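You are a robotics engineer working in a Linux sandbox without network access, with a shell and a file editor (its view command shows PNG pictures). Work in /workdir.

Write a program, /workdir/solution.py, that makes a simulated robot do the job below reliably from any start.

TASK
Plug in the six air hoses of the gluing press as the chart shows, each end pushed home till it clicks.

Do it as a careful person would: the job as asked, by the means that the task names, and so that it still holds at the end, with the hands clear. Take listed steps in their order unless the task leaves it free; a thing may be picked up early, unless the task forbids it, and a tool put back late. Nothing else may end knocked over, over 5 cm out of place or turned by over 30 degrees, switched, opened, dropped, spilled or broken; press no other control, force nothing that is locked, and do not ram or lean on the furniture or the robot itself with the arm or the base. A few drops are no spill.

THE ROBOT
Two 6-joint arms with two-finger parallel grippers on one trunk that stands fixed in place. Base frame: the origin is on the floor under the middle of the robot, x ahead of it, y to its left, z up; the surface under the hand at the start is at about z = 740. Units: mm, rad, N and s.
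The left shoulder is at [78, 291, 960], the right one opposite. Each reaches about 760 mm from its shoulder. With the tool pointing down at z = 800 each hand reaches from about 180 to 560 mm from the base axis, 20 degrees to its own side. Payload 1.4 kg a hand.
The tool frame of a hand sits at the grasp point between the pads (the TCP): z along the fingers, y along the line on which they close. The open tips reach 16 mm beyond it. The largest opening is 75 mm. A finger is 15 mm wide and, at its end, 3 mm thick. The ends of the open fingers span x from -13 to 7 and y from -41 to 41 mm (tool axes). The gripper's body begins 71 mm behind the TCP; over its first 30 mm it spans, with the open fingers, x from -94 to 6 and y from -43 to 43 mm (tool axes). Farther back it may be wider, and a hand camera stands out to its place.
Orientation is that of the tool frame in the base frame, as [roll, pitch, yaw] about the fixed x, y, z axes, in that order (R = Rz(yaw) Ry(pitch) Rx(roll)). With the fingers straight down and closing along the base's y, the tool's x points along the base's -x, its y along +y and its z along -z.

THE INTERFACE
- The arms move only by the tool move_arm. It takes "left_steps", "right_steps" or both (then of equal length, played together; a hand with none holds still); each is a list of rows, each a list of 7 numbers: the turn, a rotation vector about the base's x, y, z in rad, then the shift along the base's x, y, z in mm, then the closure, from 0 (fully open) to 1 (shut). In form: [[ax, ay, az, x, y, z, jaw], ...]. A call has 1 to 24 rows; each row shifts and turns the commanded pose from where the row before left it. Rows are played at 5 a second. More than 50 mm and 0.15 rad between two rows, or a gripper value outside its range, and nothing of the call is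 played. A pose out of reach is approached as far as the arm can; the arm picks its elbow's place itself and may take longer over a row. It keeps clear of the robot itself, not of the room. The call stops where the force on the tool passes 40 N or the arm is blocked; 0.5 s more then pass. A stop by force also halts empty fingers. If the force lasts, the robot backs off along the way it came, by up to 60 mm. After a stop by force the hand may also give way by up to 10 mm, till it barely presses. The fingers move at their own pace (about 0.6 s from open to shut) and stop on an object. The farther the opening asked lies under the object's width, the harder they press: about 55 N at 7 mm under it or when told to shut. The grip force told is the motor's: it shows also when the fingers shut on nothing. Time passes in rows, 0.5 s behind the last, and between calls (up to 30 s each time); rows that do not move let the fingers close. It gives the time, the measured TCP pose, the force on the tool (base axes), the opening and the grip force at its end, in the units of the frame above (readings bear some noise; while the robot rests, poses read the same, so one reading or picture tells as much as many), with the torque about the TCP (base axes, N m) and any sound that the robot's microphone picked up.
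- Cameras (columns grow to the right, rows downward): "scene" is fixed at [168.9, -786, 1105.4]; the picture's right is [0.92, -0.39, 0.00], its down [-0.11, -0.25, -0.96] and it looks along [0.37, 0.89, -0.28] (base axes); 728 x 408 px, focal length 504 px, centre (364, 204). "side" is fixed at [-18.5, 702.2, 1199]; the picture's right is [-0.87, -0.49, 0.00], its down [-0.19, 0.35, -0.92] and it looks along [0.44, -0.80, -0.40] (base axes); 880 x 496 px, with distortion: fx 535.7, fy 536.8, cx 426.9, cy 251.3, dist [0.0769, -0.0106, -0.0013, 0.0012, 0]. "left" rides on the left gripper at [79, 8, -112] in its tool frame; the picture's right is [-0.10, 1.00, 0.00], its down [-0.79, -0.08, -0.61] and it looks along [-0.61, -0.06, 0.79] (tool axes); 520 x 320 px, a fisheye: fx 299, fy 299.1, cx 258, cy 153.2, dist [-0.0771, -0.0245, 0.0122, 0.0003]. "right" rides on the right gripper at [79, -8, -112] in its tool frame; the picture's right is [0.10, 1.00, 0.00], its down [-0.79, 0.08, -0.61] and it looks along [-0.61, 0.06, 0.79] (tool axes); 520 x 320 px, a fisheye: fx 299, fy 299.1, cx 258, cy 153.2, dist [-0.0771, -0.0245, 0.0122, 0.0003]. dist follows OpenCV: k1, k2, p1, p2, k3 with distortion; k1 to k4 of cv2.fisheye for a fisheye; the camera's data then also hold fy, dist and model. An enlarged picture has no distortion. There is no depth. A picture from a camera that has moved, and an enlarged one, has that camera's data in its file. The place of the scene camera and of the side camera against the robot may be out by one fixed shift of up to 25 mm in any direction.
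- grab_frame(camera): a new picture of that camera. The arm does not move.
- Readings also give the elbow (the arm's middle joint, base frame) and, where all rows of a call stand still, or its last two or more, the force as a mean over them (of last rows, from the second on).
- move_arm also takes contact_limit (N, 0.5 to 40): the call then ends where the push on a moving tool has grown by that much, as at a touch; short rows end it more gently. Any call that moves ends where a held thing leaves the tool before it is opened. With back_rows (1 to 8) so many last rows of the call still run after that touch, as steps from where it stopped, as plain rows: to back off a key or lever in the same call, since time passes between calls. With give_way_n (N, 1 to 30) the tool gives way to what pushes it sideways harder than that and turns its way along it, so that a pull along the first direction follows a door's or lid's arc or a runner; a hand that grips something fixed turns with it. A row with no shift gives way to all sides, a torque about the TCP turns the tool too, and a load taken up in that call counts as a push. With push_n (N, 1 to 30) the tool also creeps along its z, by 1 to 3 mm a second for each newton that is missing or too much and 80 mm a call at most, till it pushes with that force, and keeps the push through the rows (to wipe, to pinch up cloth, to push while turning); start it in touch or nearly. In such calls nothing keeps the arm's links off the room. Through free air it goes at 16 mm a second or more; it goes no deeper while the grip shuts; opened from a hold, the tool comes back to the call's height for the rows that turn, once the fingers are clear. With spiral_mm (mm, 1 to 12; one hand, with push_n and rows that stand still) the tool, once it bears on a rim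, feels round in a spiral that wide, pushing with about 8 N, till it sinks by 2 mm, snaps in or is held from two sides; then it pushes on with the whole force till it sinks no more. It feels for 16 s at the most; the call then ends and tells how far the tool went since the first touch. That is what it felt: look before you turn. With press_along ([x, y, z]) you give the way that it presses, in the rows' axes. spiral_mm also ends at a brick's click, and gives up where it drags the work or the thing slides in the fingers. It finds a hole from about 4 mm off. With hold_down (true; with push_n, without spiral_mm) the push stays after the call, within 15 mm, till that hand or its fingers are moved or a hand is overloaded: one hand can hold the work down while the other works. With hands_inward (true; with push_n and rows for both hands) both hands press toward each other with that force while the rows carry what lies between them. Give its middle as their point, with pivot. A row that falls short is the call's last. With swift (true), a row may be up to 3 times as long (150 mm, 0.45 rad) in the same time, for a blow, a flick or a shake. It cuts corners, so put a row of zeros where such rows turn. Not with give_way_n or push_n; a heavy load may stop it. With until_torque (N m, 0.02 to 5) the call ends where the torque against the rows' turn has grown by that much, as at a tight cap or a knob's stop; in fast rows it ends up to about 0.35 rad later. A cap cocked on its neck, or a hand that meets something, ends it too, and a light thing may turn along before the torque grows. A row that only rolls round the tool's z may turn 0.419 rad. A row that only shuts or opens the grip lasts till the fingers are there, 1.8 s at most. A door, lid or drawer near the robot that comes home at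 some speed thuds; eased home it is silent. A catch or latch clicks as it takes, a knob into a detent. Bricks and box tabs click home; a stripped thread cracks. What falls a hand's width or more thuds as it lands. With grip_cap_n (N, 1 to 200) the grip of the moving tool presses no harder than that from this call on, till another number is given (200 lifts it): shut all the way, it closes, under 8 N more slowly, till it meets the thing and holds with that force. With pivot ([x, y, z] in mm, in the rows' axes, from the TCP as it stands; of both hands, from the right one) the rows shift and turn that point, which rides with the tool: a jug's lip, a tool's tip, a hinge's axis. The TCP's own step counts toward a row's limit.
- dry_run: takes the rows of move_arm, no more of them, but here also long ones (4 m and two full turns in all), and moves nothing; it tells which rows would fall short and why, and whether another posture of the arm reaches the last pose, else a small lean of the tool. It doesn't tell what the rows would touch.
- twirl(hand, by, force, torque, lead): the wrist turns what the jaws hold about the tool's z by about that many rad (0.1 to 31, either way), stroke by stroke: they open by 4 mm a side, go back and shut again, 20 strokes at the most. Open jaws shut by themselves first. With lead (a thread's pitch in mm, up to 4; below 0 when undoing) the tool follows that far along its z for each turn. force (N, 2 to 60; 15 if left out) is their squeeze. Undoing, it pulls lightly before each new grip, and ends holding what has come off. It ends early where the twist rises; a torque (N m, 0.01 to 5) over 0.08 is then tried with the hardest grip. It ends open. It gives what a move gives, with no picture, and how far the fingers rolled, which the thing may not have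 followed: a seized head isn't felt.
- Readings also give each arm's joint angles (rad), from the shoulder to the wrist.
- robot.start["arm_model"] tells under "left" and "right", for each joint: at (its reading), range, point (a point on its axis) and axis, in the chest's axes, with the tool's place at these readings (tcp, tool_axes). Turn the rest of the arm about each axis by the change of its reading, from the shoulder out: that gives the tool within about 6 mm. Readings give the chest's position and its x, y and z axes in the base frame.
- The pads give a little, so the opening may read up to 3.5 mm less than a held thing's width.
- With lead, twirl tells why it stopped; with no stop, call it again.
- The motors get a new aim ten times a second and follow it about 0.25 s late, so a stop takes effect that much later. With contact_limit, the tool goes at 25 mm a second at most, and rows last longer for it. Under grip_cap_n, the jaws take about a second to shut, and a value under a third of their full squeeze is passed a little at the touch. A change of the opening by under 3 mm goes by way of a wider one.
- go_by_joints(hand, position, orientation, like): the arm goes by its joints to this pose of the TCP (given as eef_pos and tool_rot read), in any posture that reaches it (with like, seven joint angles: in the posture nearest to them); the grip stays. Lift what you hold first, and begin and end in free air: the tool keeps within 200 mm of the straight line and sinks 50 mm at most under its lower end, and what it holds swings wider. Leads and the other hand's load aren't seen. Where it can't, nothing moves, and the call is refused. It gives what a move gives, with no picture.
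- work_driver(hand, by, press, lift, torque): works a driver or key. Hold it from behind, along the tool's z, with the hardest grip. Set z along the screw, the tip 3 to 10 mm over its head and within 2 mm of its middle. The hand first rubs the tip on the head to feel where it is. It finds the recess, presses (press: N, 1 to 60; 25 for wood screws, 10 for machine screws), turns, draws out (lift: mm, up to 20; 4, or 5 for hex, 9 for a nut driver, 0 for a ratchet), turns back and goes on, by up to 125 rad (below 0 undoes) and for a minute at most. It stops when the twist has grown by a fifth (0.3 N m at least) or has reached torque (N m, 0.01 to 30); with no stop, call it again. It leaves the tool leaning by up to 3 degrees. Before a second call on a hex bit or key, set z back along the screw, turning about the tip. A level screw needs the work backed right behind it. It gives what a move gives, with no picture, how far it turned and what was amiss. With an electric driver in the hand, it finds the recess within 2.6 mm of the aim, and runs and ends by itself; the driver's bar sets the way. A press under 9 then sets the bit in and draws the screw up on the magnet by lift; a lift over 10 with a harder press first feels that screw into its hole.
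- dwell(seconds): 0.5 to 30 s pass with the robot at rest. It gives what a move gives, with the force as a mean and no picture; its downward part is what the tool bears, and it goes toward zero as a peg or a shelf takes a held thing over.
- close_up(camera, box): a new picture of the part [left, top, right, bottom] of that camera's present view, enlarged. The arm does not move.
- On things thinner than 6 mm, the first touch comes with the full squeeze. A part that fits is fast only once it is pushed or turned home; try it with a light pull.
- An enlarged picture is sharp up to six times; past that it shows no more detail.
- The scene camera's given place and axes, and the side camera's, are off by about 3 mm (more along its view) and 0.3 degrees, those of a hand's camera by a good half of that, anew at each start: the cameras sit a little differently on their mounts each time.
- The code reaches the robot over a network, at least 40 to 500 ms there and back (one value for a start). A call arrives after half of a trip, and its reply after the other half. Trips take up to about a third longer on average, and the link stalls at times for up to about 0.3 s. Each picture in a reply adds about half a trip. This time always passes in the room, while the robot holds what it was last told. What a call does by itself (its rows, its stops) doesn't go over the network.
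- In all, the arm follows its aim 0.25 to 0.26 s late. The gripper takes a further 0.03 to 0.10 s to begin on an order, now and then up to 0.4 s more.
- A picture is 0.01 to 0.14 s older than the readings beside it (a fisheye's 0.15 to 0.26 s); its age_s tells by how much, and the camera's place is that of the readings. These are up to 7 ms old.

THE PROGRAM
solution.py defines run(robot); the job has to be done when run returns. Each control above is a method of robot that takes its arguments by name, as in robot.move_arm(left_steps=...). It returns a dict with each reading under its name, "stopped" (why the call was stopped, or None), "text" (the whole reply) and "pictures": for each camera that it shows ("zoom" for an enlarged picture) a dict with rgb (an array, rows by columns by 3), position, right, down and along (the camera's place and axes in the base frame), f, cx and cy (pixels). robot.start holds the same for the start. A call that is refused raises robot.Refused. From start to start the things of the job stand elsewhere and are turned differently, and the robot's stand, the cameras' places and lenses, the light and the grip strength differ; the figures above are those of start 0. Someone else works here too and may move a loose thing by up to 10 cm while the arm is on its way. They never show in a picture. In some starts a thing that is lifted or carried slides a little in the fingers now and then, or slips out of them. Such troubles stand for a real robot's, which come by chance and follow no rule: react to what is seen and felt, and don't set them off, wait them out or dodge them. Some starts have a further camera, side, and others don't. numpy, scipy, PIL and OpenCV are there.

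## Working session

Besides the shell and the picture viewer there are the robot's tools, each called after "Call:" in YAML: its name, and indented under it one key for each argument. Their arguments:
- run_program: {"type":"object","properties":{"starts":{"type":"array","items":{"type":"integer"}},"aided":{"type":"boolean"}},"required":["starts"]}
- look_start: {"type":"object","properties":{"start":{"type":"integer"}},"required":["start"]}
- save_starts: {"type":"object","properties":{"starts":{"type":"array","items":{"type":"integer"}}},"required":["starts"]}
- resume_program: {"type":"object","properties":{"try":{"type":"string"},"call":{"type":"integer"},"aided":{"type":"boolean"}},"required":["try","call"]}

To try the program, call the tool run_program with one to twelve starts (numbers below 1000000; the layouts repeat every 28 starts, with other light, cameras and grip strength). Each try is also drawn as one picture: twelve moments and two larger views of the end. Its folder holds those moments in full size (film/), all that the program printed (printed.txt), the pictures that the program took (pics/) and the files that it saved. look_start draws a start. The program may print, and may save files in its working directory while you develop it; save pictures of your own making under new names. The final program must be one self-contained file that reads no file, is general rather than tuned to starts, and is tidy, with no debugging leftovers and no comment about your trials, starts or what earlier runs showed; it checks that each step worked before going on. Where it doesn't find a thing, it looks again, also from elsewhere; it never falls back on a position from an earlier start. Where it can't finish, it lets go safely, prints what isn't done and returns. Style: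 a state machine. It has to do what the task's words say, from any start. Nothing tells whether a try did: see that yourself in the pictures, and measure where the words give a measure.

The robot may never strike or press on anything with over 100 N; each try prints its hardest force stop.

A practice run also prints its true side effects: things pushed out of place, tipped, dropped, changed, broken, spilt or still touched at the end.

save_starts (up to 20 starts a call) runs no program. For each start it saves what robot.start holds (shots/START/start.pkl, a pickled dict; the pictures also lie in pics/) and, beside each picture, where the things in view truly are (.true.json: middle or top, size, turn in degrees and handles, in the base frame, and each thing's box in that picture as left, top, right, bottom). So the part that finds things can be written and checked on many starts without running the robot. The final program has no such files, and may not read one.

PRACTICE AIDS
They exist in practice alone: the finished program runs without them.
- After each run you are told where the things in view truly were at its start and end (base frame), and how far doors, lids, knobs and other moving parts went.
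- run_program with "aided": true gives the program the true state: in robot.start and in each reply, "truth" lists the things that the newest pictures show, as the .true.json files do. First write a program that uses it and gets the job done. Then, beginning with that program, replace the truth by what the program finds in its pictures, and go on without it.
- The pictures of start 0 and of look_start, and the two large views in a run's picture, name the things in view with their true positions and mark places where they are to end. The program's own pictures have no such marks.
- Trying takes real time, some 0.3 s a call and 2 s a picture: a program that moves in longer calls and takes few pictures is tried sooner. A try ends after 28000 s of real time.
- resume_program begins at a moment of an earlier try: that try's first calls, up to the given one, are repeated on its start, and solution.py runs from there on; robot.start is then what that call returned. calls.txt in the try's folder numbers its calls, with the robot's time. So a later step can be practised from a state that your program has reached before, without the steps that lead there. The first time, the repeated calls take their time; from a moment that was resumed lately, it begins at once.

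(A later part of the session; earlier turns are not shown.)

```bash
cd /workdir && ls && cat build.sh && wc -l src/*
```

```text
__pycache__
arm.py
bench.py
build.sh
calib1.py
calib2.py
core.py
dev.py
final.py
fitarm.py
fitarm2.py
kin.py
loc.py
mock.py
mont.py
pics
plug.py
recs.py
runs
seq.py
shots
solution.py
src
src_v2
src_v2b
src_v3
start0
t_clut.py
t_col.py
t_conv.py
t_cross.py
t_dry.py
t_fing.py
t_held.py
t_held2.py
t_held3.py
t_held4.py
t_hi.py
t_lie.py
t_lie2.py
t_loc.py
t_path.py
t_plug.py
t_push.py
t_reach.py
t_rel.py
t_stiff.py
t_top.py
tmp
v_after.py
v_find.py
v_fit.py
v_seq.py
v_trace.py
viz.py
#!/bin/bash
cd /workdir; cat src/a_core.py src/b_plug.py src/c_arm.py src/d_job.py > final.py
if [ "$1" = final ]; then cp final.py solution.py; else cat final.py src/z_dev.py > solution.py; fi
python3 -c "import final"
  253 src/a_core.py
  273 src/b_plug.py
  189 src/c_arm.py
  482 src/d_job.py
  263 src/old_d_job.txt
   26 src/x_dry.py
   45 src/x_exp.py
   65 src/z_dev.py
 1596 total
```

```bash
cd /workdir && cat src/a_core.py
```

```text
from collections import Counter, namedtuple
from itertools import islice, product

import cv2
import numpy as np
from scipy.optimize import least_squares
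from scipy.spatial.transform import Rotation

# The press in its own frame: x = 0 on the port face, y to the left, z = 0 on the bench.
BENCH_Z = 740.0
PORT_Z, HOME_X = 32.0, -1.5
PORTS = {"left clamp open": 295.0, "left clamp shut": 255.0, "regulator out": 172.0,
         "valve 1": 95.0, "valve 2": 57.0, "valve 3": 19.0,
         "valve 4": -19.0, "valve 5": -57.0, "valve 6": -95.0,
         "vacuum in": -172.0, "right clamp open": -255.0, "right clamp shut": -295.0}
PORT_Y = np.array(list(PORTS.values()))
LABELS = ([(y, 50.0, 15.1, 5.6) for y in PORT_Y]
          + [(y, 67.0, half, 6.1) for y, half in ((275, 42.1), (172, 28.1), (0, 114.1), (-172, 28.1), (-275, 42.1))])
X, Y, Z = np.eye(3)


def turn(vector):
    return Rotation.from_rotvec(vector).as_matrix()


def turn_of(matrix):
    return Rotation.from_matrix(matrix).as_rotvec()


def pose(rotation=np.eye(3), position=np.zeros(3)):
    out = np.eye(4)
    out[:3, :3], out[:3, 3] = rotation, position
    return out


def apply(frame, points):
    return np.asarray(points, float) @ frame[:3, :3].T + frame[:3, 3]


def nudge(frame, step):
    """Turns a frame about its own origin and shifts it, both in the outer axes."""
    return pose(turn(step[:3]) @ frame[:3, :3], frame[:3, 3] + step[3:])


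def step_to(frame, goal):
    return np.r_[turn_of(goal[:3, :3] @ frame[:3, :3].T), goal[:3, 3] - frame[:3, 3]]


def unit(vector):
    return vector / np.maximum(np.linalg.norm(vector, axis=-1, keepdims=True), 1e-9)


def tool_axes(heading, lean):
    """The tool facing `heading`, its fingers leaning forward from straight down by `lean`."""
    return turn(heading * Z) @ turn(-lean * Y) @ np.diag([-1.0, 1.0, -1.0])


def mean_over(layer, mask):
    return cv2.filter2D(layer, -1, (mask / mask.sum()).astype(np.float32))


inv = np.linalg.inv


class Picture:
    """A camera picture with its lens; `frame` is the camera's pose in the press frame."""

    def __init__(self, data):
        self.rgb = np.asarray(data["rgb"]).astype(np.float32)
        self.focal = np.array([data["f"], data.get("fy", data["f"])], float)
        self.centre = np.array([data["cx"], data["cy"]], float) - 0.5
        self.fisheye = np.array(data["dist"], float) if data.get("model") == "fisheye" else None
        u, _, vt = np.linalg.svd(np.array([data["right"], data["down"], data["along"]], float).T)
        self.told = pose(u @ vt, data["position"])
        self.frame = self.told

    def pixels(self, points, frame=None):
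        frame = self.frame if frame is None else frame
        v = (np.asarray(points, float) - frame[:3, 3]) @ frame[:3, :3]
        if self.fisheye is None:
            return v[..., :2] / np.maximum(v[..., 2:], 1e-3) * self.focal + self.centre
        r = np.maximum(np.hypot(v[..., 0], v[..., 1]), 1e-9)
        angle = np.arctan2(r, v[..., 2])
        bent = angle * np.polyval(np.r_[self.fisheye[::-1], 1.0], np.minimum(angle, 1.2) ** 2)
        return v[..., :2] * (bent / r)[..., None] * self.focal + self.centre

    def inside(self, uv, margin=2):
        height, width = self.rgb.shape[:2]
        return ((uv >= margin) & (uv <= [width - 1 - margin, height - 1 - margin])).all(-1)

    def sample(self, layer, points, frame=None):
        """Values of an image layer at a 2-D array of 3-D points."""
        return cv2.remap(layer, self.pixels(points, frame).astype(np.float32), None, cv2.INTER_LINEAR)


class Chain:
    """The joints of one arm."""
    USED = [0, 1, 3, 4, 5, 6]
    READY = np.array([0.3, 0.6, 1.5, 0.3, 1.57, 0.0])

    def __init__(self, model, chest):
        self.rest = np.array(model["at"], float)[self.USED]
        self.limits = np.array(model["range"], float)[self.USED]
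        self.points = np.array(model["point"], float)[self.USED] + chest
        self.axes = unit(np.array(model["axis"], float)[self.USED])
        u, _, vt = np.linalg.svd(np.array(model["tool_axes"], float).T)
        self.tool = pose(u @ vt, np.array(model["tcp"], float) + chest)

    def forward(self, angles):
        """The tool's pose, and how it turns and shifts with each joint."""
        frame, axes, points = np.eye(4), [], []
        for rotation, axis, point in zip(turn(self.axes * (angles - self.rest)[:, None]), self.axes, self.points):
            axes.append(frame[:3, :3] @ axis)
            points.append(apply(frame, point))
            frame = frame @ pose(rotation, point - rotation @ point)
        frame = frame @ self.tool
        return frame, np.c_[axes, np.cross(axes, frame[:3, 3] - points)].T

    def solve(self, goal, angles):
        """Joint angles for a pose, and whether they reach it with room to spare."""
        weight = np.array([1, 1, 1, 1 / 300, 1 / 300, 1 / 300])
        low, high = self.limits[:, 0] + [.05, .05, .3, .05, .05, .05], self.limits[:, 1] - .05
        for _ in range(40):
            frame, jacobian = self.forward(angles)
            miss, jacobian = step_to(frame, goal) * weight, jacobian * weight[:, None]
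            if np.linalg.norm(miss) < 1e-3:
                return angles, True
            step = jacobian.T @ np.linalg.solve(jacobian @ jacobian.T + 1e-3 * np.eye(6), miss)
            angles = np.clip(angles + step * min(1, 0.4 / np.abs(step).max()), low, high)
        return angles, False


def label_edges():
    """Points along the labels' borders, with outward normals."""
    points, normals = [], []
    for y, z, half_width, half_height in LABELS:
        for side in (1, -1):
            for t in np.arange(3 - half_width, half_width - 2.5, 3.0):
                points.append((0, y + t, z + side * half_height))
                normals.append(side * Z)
            for t in (-3, 0, 3):
                points.append((0, y + side * half_width, z + t))
                normals.append(side * Y)
    return np.array(points), np.array(normals)


EDGE_POINTS, EDGE_NORMALS = label_edges()


def port_marks(picture):
    """Places on the port face that look like a port with its label, and how strongly."""
    ys, zs = np.arange(-380.0, 381), np.arange(-30.0, 111)
    face = picture.sample(picture.rgb, np.stack(np.broadcast_arrays(0.0, ys, zs[:, None]), -1))
    blue = np.clip((face[..., 2] - face[..., :2].max(2)) / (face.mean(2) + 10), -0.1, 0.5)
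    pale = np.log(cv2.morphologyEx(face.min(2), cv2.MORPH_CLOSE, np.ones((4, 4))) + 25)
    dz, dy = np.mgrid[-28:29, -20:21]

    def contrast(layer, inner, *outer):
        return mean_over(layer, inner) - np.max([mean_over(layer, mask) for mask in outer], axis=0)

    radius = np.hypot(dy, dz)
    ring = contrast(blue, np.abs(radius - 8.7) < 1.3, radius < 5.5, np.abs(radius - 13) < 1.3)
    across, up = np.abs(dy), np.abs(dz - 18)
    label = contrast(pale, (across <= 14) & (up <= 4), (across <= 13) & (dz >= 25) & (dz <= 27),
                     (across <= 13) & (dz >= 9) & (dz <= 11), (np.abs(dy - 18) <= 1) & (up <= 4),
                     (np.abs(dy + 18) <= 1) & (up <= 4))
    score = np.clip(ring / 0.15, 0, 1.5) + np.clip(label / 0.2, 0, 1.5)
    score = cv2.GaussianBlur(score + 0.2 * (ring + label), None, 1.0)
    rows, columns = np.nonzero((score == cv2.dilate(score, np.ones((15, 15)))) & (score > 0.45))
    order = np.argsort(-score[rows, columns])[:20]
    rows, columns = rows[order], columns[order]
    return np.c_[np.zeros(len(rows)), ys[columns], zs[rows]], score[rows, columns]


def match_ports(picture, spread):
    """The camera pose that puts the most marks on ports, near the expected pose."""
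    marks, strength = port_marks(picture)
    ports = np.c_[np.zeros(12), PORT_Y, np.full(12, PORT_Z)]
    seen, expected = picture.pixels(marks), picture.pixels(ports)
    slope = np.stack([(picture.pixels(ports, nudge(picture.frame, step)) - expected) / step.sum()
                      for step in np.diag([1e-3] * 3 + [0.1] * 3)], -1)
    noise = 1.2 * np.linalg.norm(picture.pixels(ports + Z) - expected, axis=1) + 0.7
    best = (0.0, [])
    for first in np.ndindex(min(len(marks), 8), 12):
        step, cover, pairs, total = np.zeros(6), spread, [], 0.0
        free = np.ones((len(marks), 12), bool) & picture.inside(expected, -40)
        while True:
            miss = seen[:, None] - expected - slope @ step
            width = slope @ cover @ slope.transpose(0, 2, 1) + noise[:, None, None] ** 2 * np.eye(2)
            distance = np.where(free, np.einsum("mpi,pij,mpj->mp", miss, inv(width), miss), np.inf)
            mark, port = np.unravel_index((distance - 4 * strength[:, None]).argmin(), free.shape) if pairs else first
            if distance[mark, port] > 12:
                break
            gain = cover @ slope[port].T @ inv(width[port])
            step, cover = step + gain @ miss[mark, port], cover - gain @ slope[port] @ cover
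            total += 1 + strength[mark] - distance[mark, port] / 10
            pairs.append((mark, port))
            free[mark], free[:, port] = False, False
        if total > best[0]:
            best = (total, pairs)
    if not best[1]:
        return picture.frame, 0
    mark, port = np.array(best[1]).T
    prior = np.linalg.cholesky(inv(spread)).T
    fit = least_squares(lambda s: np.r_[((picture.pixels(ports[port], nudge(picture.frame, s)) - seen[mark])
                                         / noise[port, None]).ravel(), prior @ s],
                        np.zeros(6), x_scale=[.01] * 3 + [1] * 3, loss="soft_l1")
    return nudge(picture.frame, fit.x), len(mark)


def find_label_edges(picture, frame, reach):
    """For the label border points that show: the point, its pixel, and the border's normal there."""
    along = np.cross(X, EDGE_NORMALS)
    offsets = np.arange(-reach - 1, reach + 1.01, 0.25)
    line = EDGE_POINTS[:, None] + offsets[:, None] * EDGE_NORMALS[:, None]
    pale = picture.rgb.min(2)
    profile = np.mean([picture.sample(pale, line + t * along[:, None], frame) for t in (-1, 0, 1)], axis=0)
    drop = profile[:, :-4] - profile[:, 4:]
    k, i = np.clip(drop.argmax(1), 1, drop.shape[1] - 2), np.arange(len(drop))
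    before, peak, after = drop[i, k - 1], drop[i, k], drop[i, k + 1]
    shift = offsets[k + 2] + 0.125 * (before - after) / np.minimum(before - 2 * peak + after, -1e-3)
    found = EDGE_POINTS + shift[:, None] * EDGE_NORMALS
    pixel = picture.pixels(found, frame)
    tangent = unit(picture.pixels(found + along, frame) - pixel)
    normal = np.c_[tangent[:, 1], -tangent[:, 0]]
    scale = np.abs(((picture.pixels(found + EDGE_NORMALS, frame) - pixel) * normal).sum(1))
    good = ((peak >= np.maximum(before, after)) & (peak > 0.07 * profile[i, k]) & (profile[i, k] > 55)
            & (profile.min(1) > 10) & (scale > 0.6) & picture.inside(pixel, 4))
    return EDGE_POINTS[good], pixel[good], normal[good], 0.3 + 0.1 * scale[good]


def sight_press(picture, spread):
    """The camera's pose from the press's labels: (step from the expected pose, its covariance), or None."""
    prior = np.linalg.cholesky(inv(spread)).T
    frame, matched = match_ports(picture, spread)
    if not matched:
        return None
    step = step_to(picture.frame, frame)
    for reach in (2.5, 1.5, 1.0):
        points, pixel, normal, noise = find_label_edges(picture, nudge(picture.frame, step), reach)
        if len(points) < 25:
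            return None

        def misses(s):
            return ((picture.pixels(points, nudge(picture.frame, s)) - pixel) * normal).sum(1) / noise

        fit = least_squares(lambda s: np.r_[misses(s), 3 * prior @ s], step, x_scale=[.01] * 3 + [1] * 3, loss="cauchy")
        step = fit.x
    close = np.abs(misses(step)) < 1.2
    if close.sum() < 25 or close.mean() < 0.55:
        return None
    slope = np.stack([(misses(step + d) - misses(step)) / d.sum() for d in np.diag([1e-4] * 3 + [0.01] * 3)], -1)[close]
    return step, inv(slope.T @ slope / 9 + 1e-3 * inv(spread))
```

```bash
cd /workdir && cat src/b_plug.py
```

```text
# A plug in its own frame: x along it, 0 at the nut's front. Sections from the hose to the stem's tip.
STEM, NUT, SLEEVE, CONE = 12.0, -8.0, -25.0, -29.0
RADIUS, STEM_RADIUS, NECK_RADIUS, HOSE_RADIUS = 7.0, 3.0, 3.3, 2.3
MIDDLE = -14 * X
# The fingers can take a plug by its sleeve, its nut or its hose: where, how wide they open, and the gap they shut to.
Hold = namedtuple("Hold", "part along opening thinnest thickest")
SLEEVE_HOLD, NUT_HOLD = Hold("sleeve", -18.0, 24.0, 12.5, 17.0), Hold("nut", -2.0, 26.0, 11.0, 18.0)
HOSE_HOLD = Hold("hose", 0.0, 16.0, 0.8, 4.8)
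TIP_TO_TIP = 525.0
MAP_STEP = 1.5
MAP_X, MAP_Y = np.arange(-340.0, 1, MAP_STEP), np.arange(-500.0, 501, MAP_STEP)
Fit = namedtuple("Fit", "frame score sleeve brass outline beside")


def ramp(value, low, high):
    return np.clip((value - low) / (high - low), 0, 1)


def bench_colour(picture):
    """The bench's colour in a picture: the white balance and the exposure."""
    grid = np.stack(np.broadcast_arrays(np.arange(-300.0, -15, 6), np.arange(-450.0, 451, 6)[:, None], 0.0), -1)
    seen = picture.sample(picture.rgb, grid)[picture.inside(picture.pixels(grid), 6)]
    if len(seen) < 50:
        seen = picture.rgb.reshape(-1, 3)
    return np.median(seen[seen.mean(1) >= 0.7 * np.percentile(seen.mean(1), 75)], axis=0) + 0.1


def colour_layers(rgb, bench):
    """For each hose colour and for brass, how well each pixel fits it (0 to 1)."""
    red, green, blue = np.moveaxis(np.log(rgb / bench + 0.08), -1, 0)
    low, high = np.minimum(np.minimum(red, green), blue), np.maximum(np.maximum(red, green), blue)
    grey = ramp(high - low, 0.45, 0.25)
    golden = ramp(np.minimum(green - blue, 1.6 * (green - blue) - (red - green)), 0.15, 0.5) * ramp(red - green, -0.15, 0.0)
    layers = {"blue": ramp(np.minimum(blue - red - 0.2, 2 * (blue - green)), 0.15, 0.55),
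              "red": ramp(red - green - 1.2 * np.abs(green - blue), 0.15, 0.5),
              "green": ramp(np.minimum(green - red, 1.5 * (green - blue)), 0.15, 0.5),
              "yellow": golden, "brass": golden,
              "white": ramp(low, 0.17, 0.42) * grey,
              "black": ramp(high, -0.3, -0.65) * grey}
    return {name: layer.astype(np.float32) for name, layer in layers.items()}


def in_plug(points):
    """Whether points of the plug's frame lie inside it or the start of its hose."""
    x, y, z = np.moveaxis(points, -1, 0)
    round_part = np.interp(x, [CONE - 8, CONE - .01, CONE, SLEEVE, 0, .01, STEM],
                           [HOSE_RADIUS, HOSE_RADIUS, NECK_RADIUS, RADIUS, RADIUS, STEM_RADIUS, STEM_RADIUS], 0, 0)
    flats = np.maximum(np.abs(z), 0.5 * np.abs(z) + 0.866 * np.abs(y))
    return np.where((x > NUT) & (x < 0), flats < RADIUS - 0.1, np.hypot(y, z) < round_part - 0.1)


def ring(x, radius, angles):
    return np.stack(np.broadcast_arrays(x, radius * np.cos(angles), radius * np.sin(angles)), -1).reshape(-1, 3)


def plug_outline(frame, camera):
    """What shows of a plug to a camera: edge points, their directions, and points on its sleeve, its brass and
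    round it, all in the plug's frame."""
    eye = apply(inv(frame), camera)

    def shows(points, start=0.25):
        steps = np.arange(start, 45, 0.5)[:, None, None]
        return ~in_plug(points + steps * unit(eye - points)).any(0) & (apply(frame, points)[:, 0] < HOME_X + 1)

    edges, ways = [], []
    around = np.linspace(0, 2 * np.pi, 36, endpoint=False)
    for x, radius, angles in ((SLEEVE, RADIUS, around), (NUT, RADIUS, around), (STEM, STEM_RADIUS, around[::3])):
        edges.append(ring(x, radius, angles))
        ways.append(ring(0, 1, angles + np.pi / 2))
    facing = np.arctan2(eye[2], eye[1])
    for radius, xs in ((RADIUS, np.arange(SLEEVE + 1, NUT, 1.5)), (STEM_RADIUS, np.arange(1, STEM, 1.5))):
        limb = np.arccos(min(radius / np.hypot(eye[1], eye[2]), 1))
        edges.append(ring(xs[:, None], radius, facing + np.array([limb, -limb])))
        ways.append(np.tile(X, (len(edges[-1]), 1)))
    corners = ring(0, RADIUS / 0.866, np.arange(7) * np.pi / 3)
    for a, b in zip(corners[:-1], corners[1:]):
        edges.append(a + np.linspace(0.1, 0.9, 6)[:, None] * (b - a))
        ways.append(np.tile(unit(b - a), (6, 1)))
        edges.append(a + np.linspace(NUT + 1, -1, 3)[:, None] * X)
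        ways.append(np.tile(X, (3, 1)))
    edges, ways = np.concatenate(edges), np.concatenate(ways)
    sleeve = np.r_[ring(np.arange(SLEEVE + 1, NUT, 2.0)[:, None], RADIUS, around[::2]),
                   ring(CONE + 1.5, 4.8, around[::2]), ring(CONE + 3, 6.2, around[::2])]
    flats = np.concatenate([corners[:-1] + t * np.diff(corners, axis=0) for t in (0.25, 0.5, 0.75)])
    brass = np.r_[(flats + np.arange(NUT + 1, 0, 1.5)[:, None, None] * X).reshape(-1, 3),
                  ring(np.arange(2, STEM, 2.0)[:, None], STEM_RADIUS, around[::4])]
    halo = np.r_[ring(np.arange(SLEEVE - 1, 2, 3.0)[:, None], RADIUS + 2.5, around[::2]),
                 ring(np.arange(4, STEM + 3, 2.0)[:, None], STEM_RADIUS + 2.5, around[::3]),
                 ring(np.arange(STEM + 3, STEM + 9, 1.5)[:, None], 0.5, around[::9]), ring(CONE - 3, 6.0, around[::2])]
    visible = shows(edges)
    return (edges[visible], ways[visible], sleeve[shows(sleeve)], brass[shows(brass)], halo[shows(halo, -45)])


def fit_plug(picture, colour, frame, spread, rounds=(1.2, 0.8, 0.8, 0.5, 0.5, 0.35, 0.35)):
    """Fits the plug's model to a picture, near `frame`. `spread` is the expected error of turn and shift
    in the plug's axes. """
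    random = np.random.default_rng(0)
    centre = picture.pixels(frame[:3, 3])
    scale = picture.focal[0] / np.linalg.norm(frame[:3, 3] - picture.frame[:3, 3])
    corner = np.maximum(centre - 55 * scale, 0).astype(int)
    window = np.s_[corner[1]:int(centre[1] + 55 * scale), corner[0]:int(centre[0] + 55 * scale)]
    nothing = Fit(frame, 0, 0, 0, 0, 0)
    if not picture.inside(centre, -10 * scale):
        return nothing
    shade = np.log(picture.rgb[window] + 20)
    paint = np.dstack([picture.layers[colour][window], picture.layers["brass"][window]])
    spread = np.asarray(spread, float)
    mean, root = np.zeros(6), np.eye(6)
    middle = pose(position=MIDDLE)

    def frames_of(draws):
        steps = draws * spread
        frames = np.tile(np.eye(4), (len(steps), 1, 1))
        frames[:, :3, :3], frames[:, :3, 3] = turn(steps[:, :3]), steps[:, 3:]
        return frame @ middle @ frames @ inv(middle)

    for blur in rounds:
        best = frames_of(mean[None])[0]
        parts = edges, ways, sleeve, brass, halo = plug_outline(best, picture.frame[:3, 3])
        if not all(map(len, parts)):
            return nothing
        sigma = max(blur * scale, 0.6)
        soft, soft_paint = cv2.GaussianBlur(shade, None, sigma), cv2.GaussianBlur(paint, None, sigma)
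        dx, dy = (cv2.Sobel(soft, -1, *order, scale=sigma / 8) for order in ((1, 0), (0, 1)))
        tensor = np.dstack([(dx * dx).sum(2), (dx * dy).sum(2), (dy * dy).sum(2)])
        way = picture.pixels(apply(best, edges + ways)) - picture.pixels(apply(best, edges))
        length = np.linalg.norm(way, axis=1)
        a, b = unit(way).T
        draws = mean + np.r_[np.zeros((1, 6)), random.standard_normal((300, 6))] @ root.T
        frames = frames_of(draws)

        def read(layer, points):
            placed = points @ frames[:, :3, :3].transpose(0, 2, 1) + frames[:, None, :3, 3]
            return cv2.remap(layer, (picture.pixels(placed) - corner).astype(np.float32), None, cv2.INTER_LINEAR)

        across = np.sqrt(np.maximum((read(tensor, edges) * np.c_[b * b, -2 * a * b, a * a]).sum(2), 0))
        outline = (across / (across + 0.15)) @ length / length.sum()
        on_sleeve, on_brass = read(soft_paint, sleeve)[..., 0].mean(1), read(soft_paint, brass)[..., 1].mean(1)
        beside = read(soft_paint, halo).max(2).mean(1)
        score = 2 * outline + 0.5 * (on_sleeve + on_brass - beside) - 0.004 * (draws ** 2).sum(1)
        elite = draws[np.argsort(-score)[:24]]
        mean, root = elite[:12].mean(0), np.linalg.cholesky(1.5 * np.cov(elite.T) + 1e-4 * np.eye(6))
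    top = score.argmax()
    return Fit(frames_of(mean[None])[0], score[top], on_sleeve[top], on_brass[top], outline[top], beside[top])


def fit_either_way(picture, colour, frame, spread):
    """A yellow sleeve looks like brass, so such a plug is tried end for end too."""
    frames = [frame, frame @ pose(turn(np.pi * Z), -27 * X)] if colour == "yellow" else [frame]
    return max((fit_plug(picture, colour, frame, spread) for frame in frames), key=lambda fit: fit.score)


def convincing(fit):
    return fit.outline > 0.33 and fit.sleeve > 0.15 and fit.brass > 0.2 and fit.score > 1.05


def lying(x, y, heading, pitch=0.0):
    """A plug on the bench; a bent hose may tip it on its nose, and another hose may prop its nose up."""
    return pose(turn(heading * Z) @ turn(-pitch * Y), [x, y, RADIUS - SLEEVE * np.sin(max(pitch, 0))])


def fit_lying(picture, colour, plug):
    """Fits a plug that lies on the bench, level or not."""
    flat = fit_plug(picture, colour, lying(*plug[:2, 3], heading_of(plug)), [0, 0, .05, 2.5, 2.5, 0])
    tipped = max((fit_plug(picture, colour, lying(*plug[:2, 3], heading_of(plug), pitch), [.25, .04, .08, 4, 3, 1])
                  for pitch in (-0.33, -0.17, 0.17)), key=lambda fit: fit.score)
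    if tipped.score < flat.score + 0.12:
        return flat
    axis = tipped.frame[:3, 0]
    level = lying(0, 0, np.arctan2(axis[1], axis[0]), np.arcsin(axis[2]))
    return tipped._replace(frame=pose(level[:3, :3], tipped.frame[:3, 3]))


def heading_of(frame):
    """Which way a plug or a tool faces, seen from above."""
    return np.arctan2(-frame[0, 1], frame[1, 1])


def top_view(picture, layer, height):
    """A layer of a picture as a map of the bench; what the fingers hide counts as empty."""
    return picture.sample(layer * picture.free, np.stack(np.broadcast_arrays(MAP_X, MAP_Y[:, None], height), -1))


def map_axes(heading):
    """For the cells round the middle of a small map, how far they lie along a heading and beside it."""
    dy, dx = np.mgrid[-16:17, -16:17] * MAP_STEP
    return dx * np.cos(heading) + dy * np.sin(heading), np.abs(dy * np.cos(heading) - dx * np.sin(heading))


def find_plugs(picture, colour):
    """The frames of the plugs of one colour that lie on the bench, best first."""
    paint, brass = (top_view(picture, picture.layers[name], 12.0) for name in (colour, "brass"))
    headings = np.linspace(-np.pi, np.pi, 24, endpoint=False)
    scores = []
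    for along, aside in map(map_axes, headings):
        along -= 10
        scores.append(np.minimum(mean_over(paint, (along > SLEEVE + 1) & (along < NUT - 1) & (aside < 4.5)),
                                 mean_over(brass, (along > NUT + 1) & (along < -1) & (aside < 4.5)))
                      + 0.2 * mean_over(brass, (along > 0) & (along < 8) & (aside < 2))
                      - 0.3 * mean_over(np.maximum(paint, brass), (along > SLEEVE) & (along < 8) & (np.abs(aside - 12) < 2)))
    best = np.max(scores, axis=0)
    rows, columns = np.nonzero((best == cv2.dilate(best, np.ones((11, 11)))) & (best > 0.28))
    fits = []
    for k in np.argsort(-best[rows, columns])[:5]:
        row, column = rows[k], columns[k]
        heading = headings[np.argmax([score[row, column] for score in scores])]
        frame = lying(MAP_X[column], MAP_Y[row], heading) @ pose(position=10 * X)
        if frame[0, 3] < -8:
            fits.append(fit_either_way(picture, colour, frame, [0, 0, 0.25, 3.5, 2.5, 0]))
    found = []
    for fit in sorted(fits, key=lambda fit: -fit.score):
        whole = picture.sample(picture.free, apply(fit.frame, [[[CONE, 0, 0], [NUT, 0, 0], [STEM / 2, 0, 0]]])).min() > 0.5
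        if whole and fit.frame[0, 3] < -10 and fit.sleeve > 0.25 and fit.brass > 0.25 and all(apart(fit.frame, other) > 12 for other in found):
            found.append(fit.frame)
    return found


def apart(plug, other):
    return np.linalg.norm(apply(plug, MIDDLE) - apply(other, MIDDLE))


def clutter(picture, colour, plug):
    """For the holds on a plug, the area (mm2) of other hoses or plugs that lie where the fingers would go."""
    own = np.zeros(picture.rgb.shape[:2], np.float32)
    around = np.linspace(0, 2 * np.pi, 12, endpoint=False)
    for sections in (((CONE - 1, 5), (SLEEVE - 1, 8.5), (1.5, 9.5)), ((0, 5), (STEM + 2, 5)), ((CONE, 4.5), (CONE - 35, 9))):
        points = np.concatenate([ring(x, radius, around) for x, radius in sections])
        cv2.fillConvexPoly(own, cv2.convexHull(picture.pixels(apply(plug, points)).round().astype(np.int32)), 1)
    coloured = [picture.layers[name] for name in ("red", "green", "blue") if name != colour]
    foreign = np.maximum(np.max(coloured, axis=0), (1 - own) * np.max(list(picture.layers.values()), axis=0))
    foreign = ramp(foreign, 0.35, 0.65)
    areas = {}
    for hold in (SLEEVE_HOLD, NUT_HOLD):
        x, y = np.meshgrid(hold.along + np.arange(-15, 11), np.arange(-hold.opening / 2 - 4, hold.opening / 2 + 4.1))
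        areas[hold] = max(picture.sample(foreign, apply(plug, np.dstack([x, y, 0 * x + z]))).sum() for z in (-3, 8))
    return areas


def find_hoses(picture, colour):
    """Places where a hose of one colour lies with room for the fingers: (frame facing the press, how well it shows)."""
    anything = np.max(list(picture.layers.values()), axis=0)
    paint, empty, foreign = (top_view(picture, layer, HOSE_RADIUS) for layer in (
        picture.layers[colour], ramp(anything, 0.65, 0.35), ramp(anything - picture.layers[colour], 0.35, 0.65)))
    headings = np.linspace(-np.pi / 2, np.pi / 2, 24, endpoint=False)
    scores = [mean_over(paint, (np.abs(along) < 11) & (aside < 1.6))
              - 8 * mean_over(1 - empty, (np.abs(along) < 13) & (aside > 5.5) & (aside < 14))
              - 4 * mean_over(foreign, (np.abs(along) < 13) & (aside < 5.5))
              for along, aside in map(map_axes, headings)]
    best = np.max(scores, axis=0)
    peaks = (best == cv2.dilate(best, np.ones((5, 5)))) & (best > 0.35) & (MAP_X < -40)
    return [(lying(MAP_X[column], MAP_Y[row], headings[np.argmax([score[row, column] for score in scores])]), best[row, column])
            for row, column in np.argwhere(peaks)]


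def hose_near(picture, colour, frame):
    """The clear place on a hose that is nearest to an expected one, or None."""
    places = [place if place[:3, 0] @ frame[:3, 0] > 0 else place @ pose(turn(np.pi * Z))
              for place, _ in find_hoses(picture, colour)]
    places = [place for place in places if place[:3, 0] @ frame[:3, 0] > 0.85 and np.linalg.norm((place - frame)[:3, 3]) < 22]
    return min(places, key=lambda place: np.linalg.norm((place - frame)[:3, 3]), default=None)


def free_spots(picture, near):
    """Places to lay a plug down, the clearest and nearest first."""
    taken = top_view(picture, np.max(list(picture.layers.values()), axis=0), 5.0)
    taken += 0.05 * (1 - top_view(picture, np.ones_like(picture.free), 5.0))
    dy, dx = np.mgrid[-45:46, -45:46] * MAP_STEP
    weight = np.exp(-((dx + 16) / 28) ** 4 - (dy / 22) ** 4)
    cost = (2000 * mean_over(taken, weight) + np.hypot(0.7 * (MAP_X - near[0]), MAP_Y[:, None] - near[1]))[::6, ::6]
    cost[:, (MAP_X[::6] > -65) | (MAP_X[::6] < -165)] = np.inf
    rows, columns = np.unravel_index(np.argsort(cost, axis=None)[:40:8], cost.shape)
    return np.c_[MAP_X[6 * columns], MAP_Y[6 * rows]]
```

```bash
cd /workdir && cat src/c_arm.py
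```

```text
class Survey:
    """A Kalman filter for the press's place and for the errors of the arms' joint readings."""
    SLOTS = {"left": slice(3, 9), "right": slice(9, 15)}
    WOBBLE = np.diag([.005, .007, .005, 1.2, 1.2, 1.2]) ** 2

    def __init__(self):
        droop = [0, .003, .006, .024, 0, 0]
        self.mean = np.r_[532.0, -5.0, 0.0, droop, droop]
        self.cover = np.diag(np.r_[20, 22, .03, 2 * [.015, .01, .012, .025, .03, .045]]) ** 2

    def press(self, mean=None):
        mean = self.mean if mean is None else mean
        return pose(turn(mean[2] * Z), [mean[0], mean[1], BENCH_Z])

    def tool(self, hand, mean=None):
        mean = self.mean if mean is None else mean
        return inv(self.press(mean)) @ hand.chain.forward(hand.angles + mean[self.SLOTS[hand.name]])[0] @ hand.slack

    def locate(self, hand, picture):
        """Gives the picture its true camera pose and learns from it; False if the press doesn't show."""
        def camera(mean):
            return self.tool(hand, mean) @ hand.mount

        picture.frame = camera(self.mean)
        slope = np.stack([step_to(picture.frame, camera(self.mean + d)) / 1e-4 for d in 1e-4 * np.eye(15)], -1)
        spread = slope @ self.cover @ slope.T + self.WOBBLE
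        sighting = sight_press(picture, 2 * spread)
        if sighting is None:
            return False
        step, noise = sighting
        about_labels = np.r_[Y, np.cross(Y, picture.frame[:3, 3] - [0, 0, 52])]
        weight = inv(spread + noise + 0.015 ** 2 * np.outer(about_labels, about_labels))
        gain = self.cover @ slope.T @ weight
        self.mean, self.cover = self.mean + gain @ step, self.cover - gain @ slope @ self.cover
        picture.frame = nudge(picture.frame, spread @ weight @ step)
        return True


# One finger in the tool frame, from its gripping face outwards, and the bulk of the hand behind the fingers.
FINGER = np.array([(6, 0, 16), (6, 3, 16), (-8, 0, 13), (-8, 4, 13), (-42, 0, -19), (-42, 8, -19), (-67, 0, -35),
                   (-67, 8, -35), (-94, 0, -42), (-94, 8, -42), (6, 0, -65), (6, 29, -60)], float)
BULK = np.array([(x, side * y, z) for x, y, z in ((-94, 43, -71), (6, 43, -71), (95, 15, -100)) for side in (1, -1)], float)
WIDE, NARROW, SHUT = 75.0, 26.0, 0.0
# The room that the robot's own stand and shoulders take, in the base frame.
STAND_X, STAND_Z, SHOULDERS_X = 197.0, 860.0, 150.0


def finger_points(gap):
    return [(FINGER + gap / 2 * Y) * [1, side, 1] for side in (1, -1)]


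def clears_press(tool):
    """Whether the hand, a little open, is clear of the press and the bench at this pose."""
    x, _, z = apply(tool, np.concatenate([*finger_points(NARROW), BULK])).T
    return bool(np.all(x < np.where(z < 84, -4, 18)) and z[-len(BULK):].min() > 15)


class Hand:
    """One arm with its gripper and camera. Poses are true ones, in the press frame."""

    def __init__(self, robot, name, survey):
        self.robot, self.name, self.survey = robot, name, survey
        self.side = 1 if name == "left" else -1
        self.chain = Chain(robot.start["arm_model"][name], np.array(robot.start["chest position"], float))
        self.jaw, self.offset = 0.0, np.eye(4)
        self.take(robot.start)
        self.view = Picture(robot.start["pictures"][name])
        self.mount = inv(self.told) @ self.view.told

    def take(self, reply):
        def reading(key):
            return np.array(reply[f"{self.name}_{key}"], float)

        self.told = pose(Rotation.from_euler("xyz", reading("tool_rot")).as_matrix(), reading("eef_pos"))
        self.angles = reading("joint angles")[Chain.USED]
        self.slack = inv(self.chain.forward(self.angles)[0]) @ self.told
        self.gap, self.force = float(reading("finger_gap")), reading("wrist_force")
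        self.stopped, self.heard = reply.get("stopped"), str(reply.get("heard", ""))

    @property
    def tool(self):
        return self.survey.tool(self) @ self.offset

    def overlap(self, goal):
        """How far the hand at this pose would be too near the robot itself."""
        x, _, z = apply(self.survey.press() @ goal, BULK).T
        return max(np.max(np.where(z < STAND_Z, STAND_X, SHOULDERS_X) - x), 0.0)

    def kept_clear(self, goal):
        return pose(position=self.overlap(goal) * X) @ goal

    def can_reach(self, goal, leeway=0.0):
        """Whether the tool gets to this pose, or to one at most `leeway` ahead of it."""
        return (self.overlap(goal) <= leeway and clears_press(goal)
                and self.chain.solve(self.survey.press() @ self.kept_clear(goal), Chain.READY)[1])

    def reading_for(self, goal):
        """What the tool's pose will read when it is truly at the goal."""
        errors = self.survey.mean[Survey.SLOTS[self.name]]
        goal = self.survey.press() @ goal @ inv(self.slack @ self.offset)
        angles, _ = self.chain.solve(goal, self.angles + errors)
        return self.chain.forward(angles - errors)[0] @ inv(self.chain.forward(angles)[0]) @ goal @ self.slack

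    def play(self, steps, **options):
        """Plays steps of turn and shift (base axes); False if they were stopped or the tool fell far short."""
        for first in range(0, len(steps), 24):
            batch = steps[first:first + 24]
            aim = self.told[:3, 3] + np.sum(batch, axis=0)[3:]
            rows = [[*map(float, step), self.jaw] for step in batch]
            self.take(self.robot.move_arm(**{self.name + "_steps": rows}, **options))
            if self.stopped or np.linalg.norm(aim - self.told[:3, 3]) > 28:
                return False
        return True

    def go(self, *goals, pace=35.0, **options):
        steps, at = [], self.told
        for goal in goals:
            goal = self.reading_for(self.kept_clear(goal))
            step, at = step_to(at, goal), goal
            count = int(max(np.linalg.norm(step[:3]) / 0.13, np.linalg.norm(step[3:]) / pace)) + 1
            steps += [step / count] * count
        return self.play(steps, **options)

    def settle(self, goal):
        """Makes up for the arm's lag, till the tool is within 2 mm of a near pose."""
        for _ in range(2):
            if np.abs(goal - self.tool)[:3, 3].max() > 2:
                self.go(goal)

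    def travel(self, goal, height, **options):
        """Goes up to a height, across, and down to the goal; the hand turns by way of facing forward."""
        ends = [pose(frame[:3, :3], np.r_[frame[:2, 3], max(frame[2, 3], height)]) for frame in (self.tool, goal)]
        turned = heading_of(ends[1]) - heading_of(ends[0])
        halfway = pose(turn(turned / 2 * Z) @ ends[0][:3, :3], (ends[0][:3, 3] + ends[1][:3, 3]) / 2)
        return self.go(ends[0], *([halfway] if abs(turned) > 2 else []), ends[1], goal, **options)

    def get_to(self, goal, height):
        """Travels with empty fingers; where the straight way fails, it goes by a roomy pose on its own side."""
        if self.travel(goal, height):
            return True
        roomy = pose(tool_axes(0, 0.4), [-150, 200 * self.side, 200])
        self.go(pose(position=[15 if self.tool[0, 3] < -150 else -15, 0, 25]) @ self.tool)
        self.travel(roomy, height)
        return self.travel(goal, height)

    def touch_down(self, lowest):
        """Lowers the tool till it meets something, at most to that height."""
        self.play([np.r_[0, 0, 0, 0, 0, -2.0]] * int((self.tool[2, 3] - lowest) / 2), contact_limit=7)

    def set_gap(self, gap):
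        """The opening that the fingers take with the next move."""
        self.jaw = 1 - gap / WIDE

    def grip(self, gap):
        self.set_gap(gap)
        self.play([np.zeros(6)])

    def rest(self, seconds):
        self.take(self.robot.dwell(seconds=seconds))

    def look(self):
        self.rest(0.5)
        picture = Picture(self.robot.grab_frame(camera=self.name)["pictures"][self.name])
        picture.sighted = self.survey.locate(self, picture)
        if picture.sighted:
            self.offset = inv(self.survey.tool(self)) @ picture.frame @ inv(self.mount)
        picture.bench = bench_colour(picture)
        self.view = self.prepare(picture, picture.bench)
        return picture

    def zoom(self, point, half):
        """An enlarged picture of the last view, reaching `half` mm round a point."""
        size = np.array(self.view.rgb.shape[1::-1])
        half = min(half * self.view.focal[0] / np.linalg.norm(point - self.view.frame[:3, 3]), size[1] / 2)
        centre = np.clip(self.view.pixels(point), half, size - half)
        reply = self.robot.close_up(camera=self.name, box=[int(v) for v in np.r_[centre - half, centre + half]])
        return self.prepare(Picture(reply["pictures"]["zoom"]), self.view.bench)

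    def prepare(self, picture, bench):
        """Gives a picture its camera's pose, its colour layers, and a mask of what the fingers leave free."""
        picture.frame = self.tool @ self.mount
        picture.layers = colour_layers(picture.rgb, bench)
        picture.free = np.ones(picture.rgb.shape[:2], np.float32)
        for finger in finger_points(self.gap):
            outline = cv2.convexHull(picture.pixels(finger, self.mount).astype(np.int32))
            cv2.fillConvexPoly(picture.free, outline, 0)
        return picture
```

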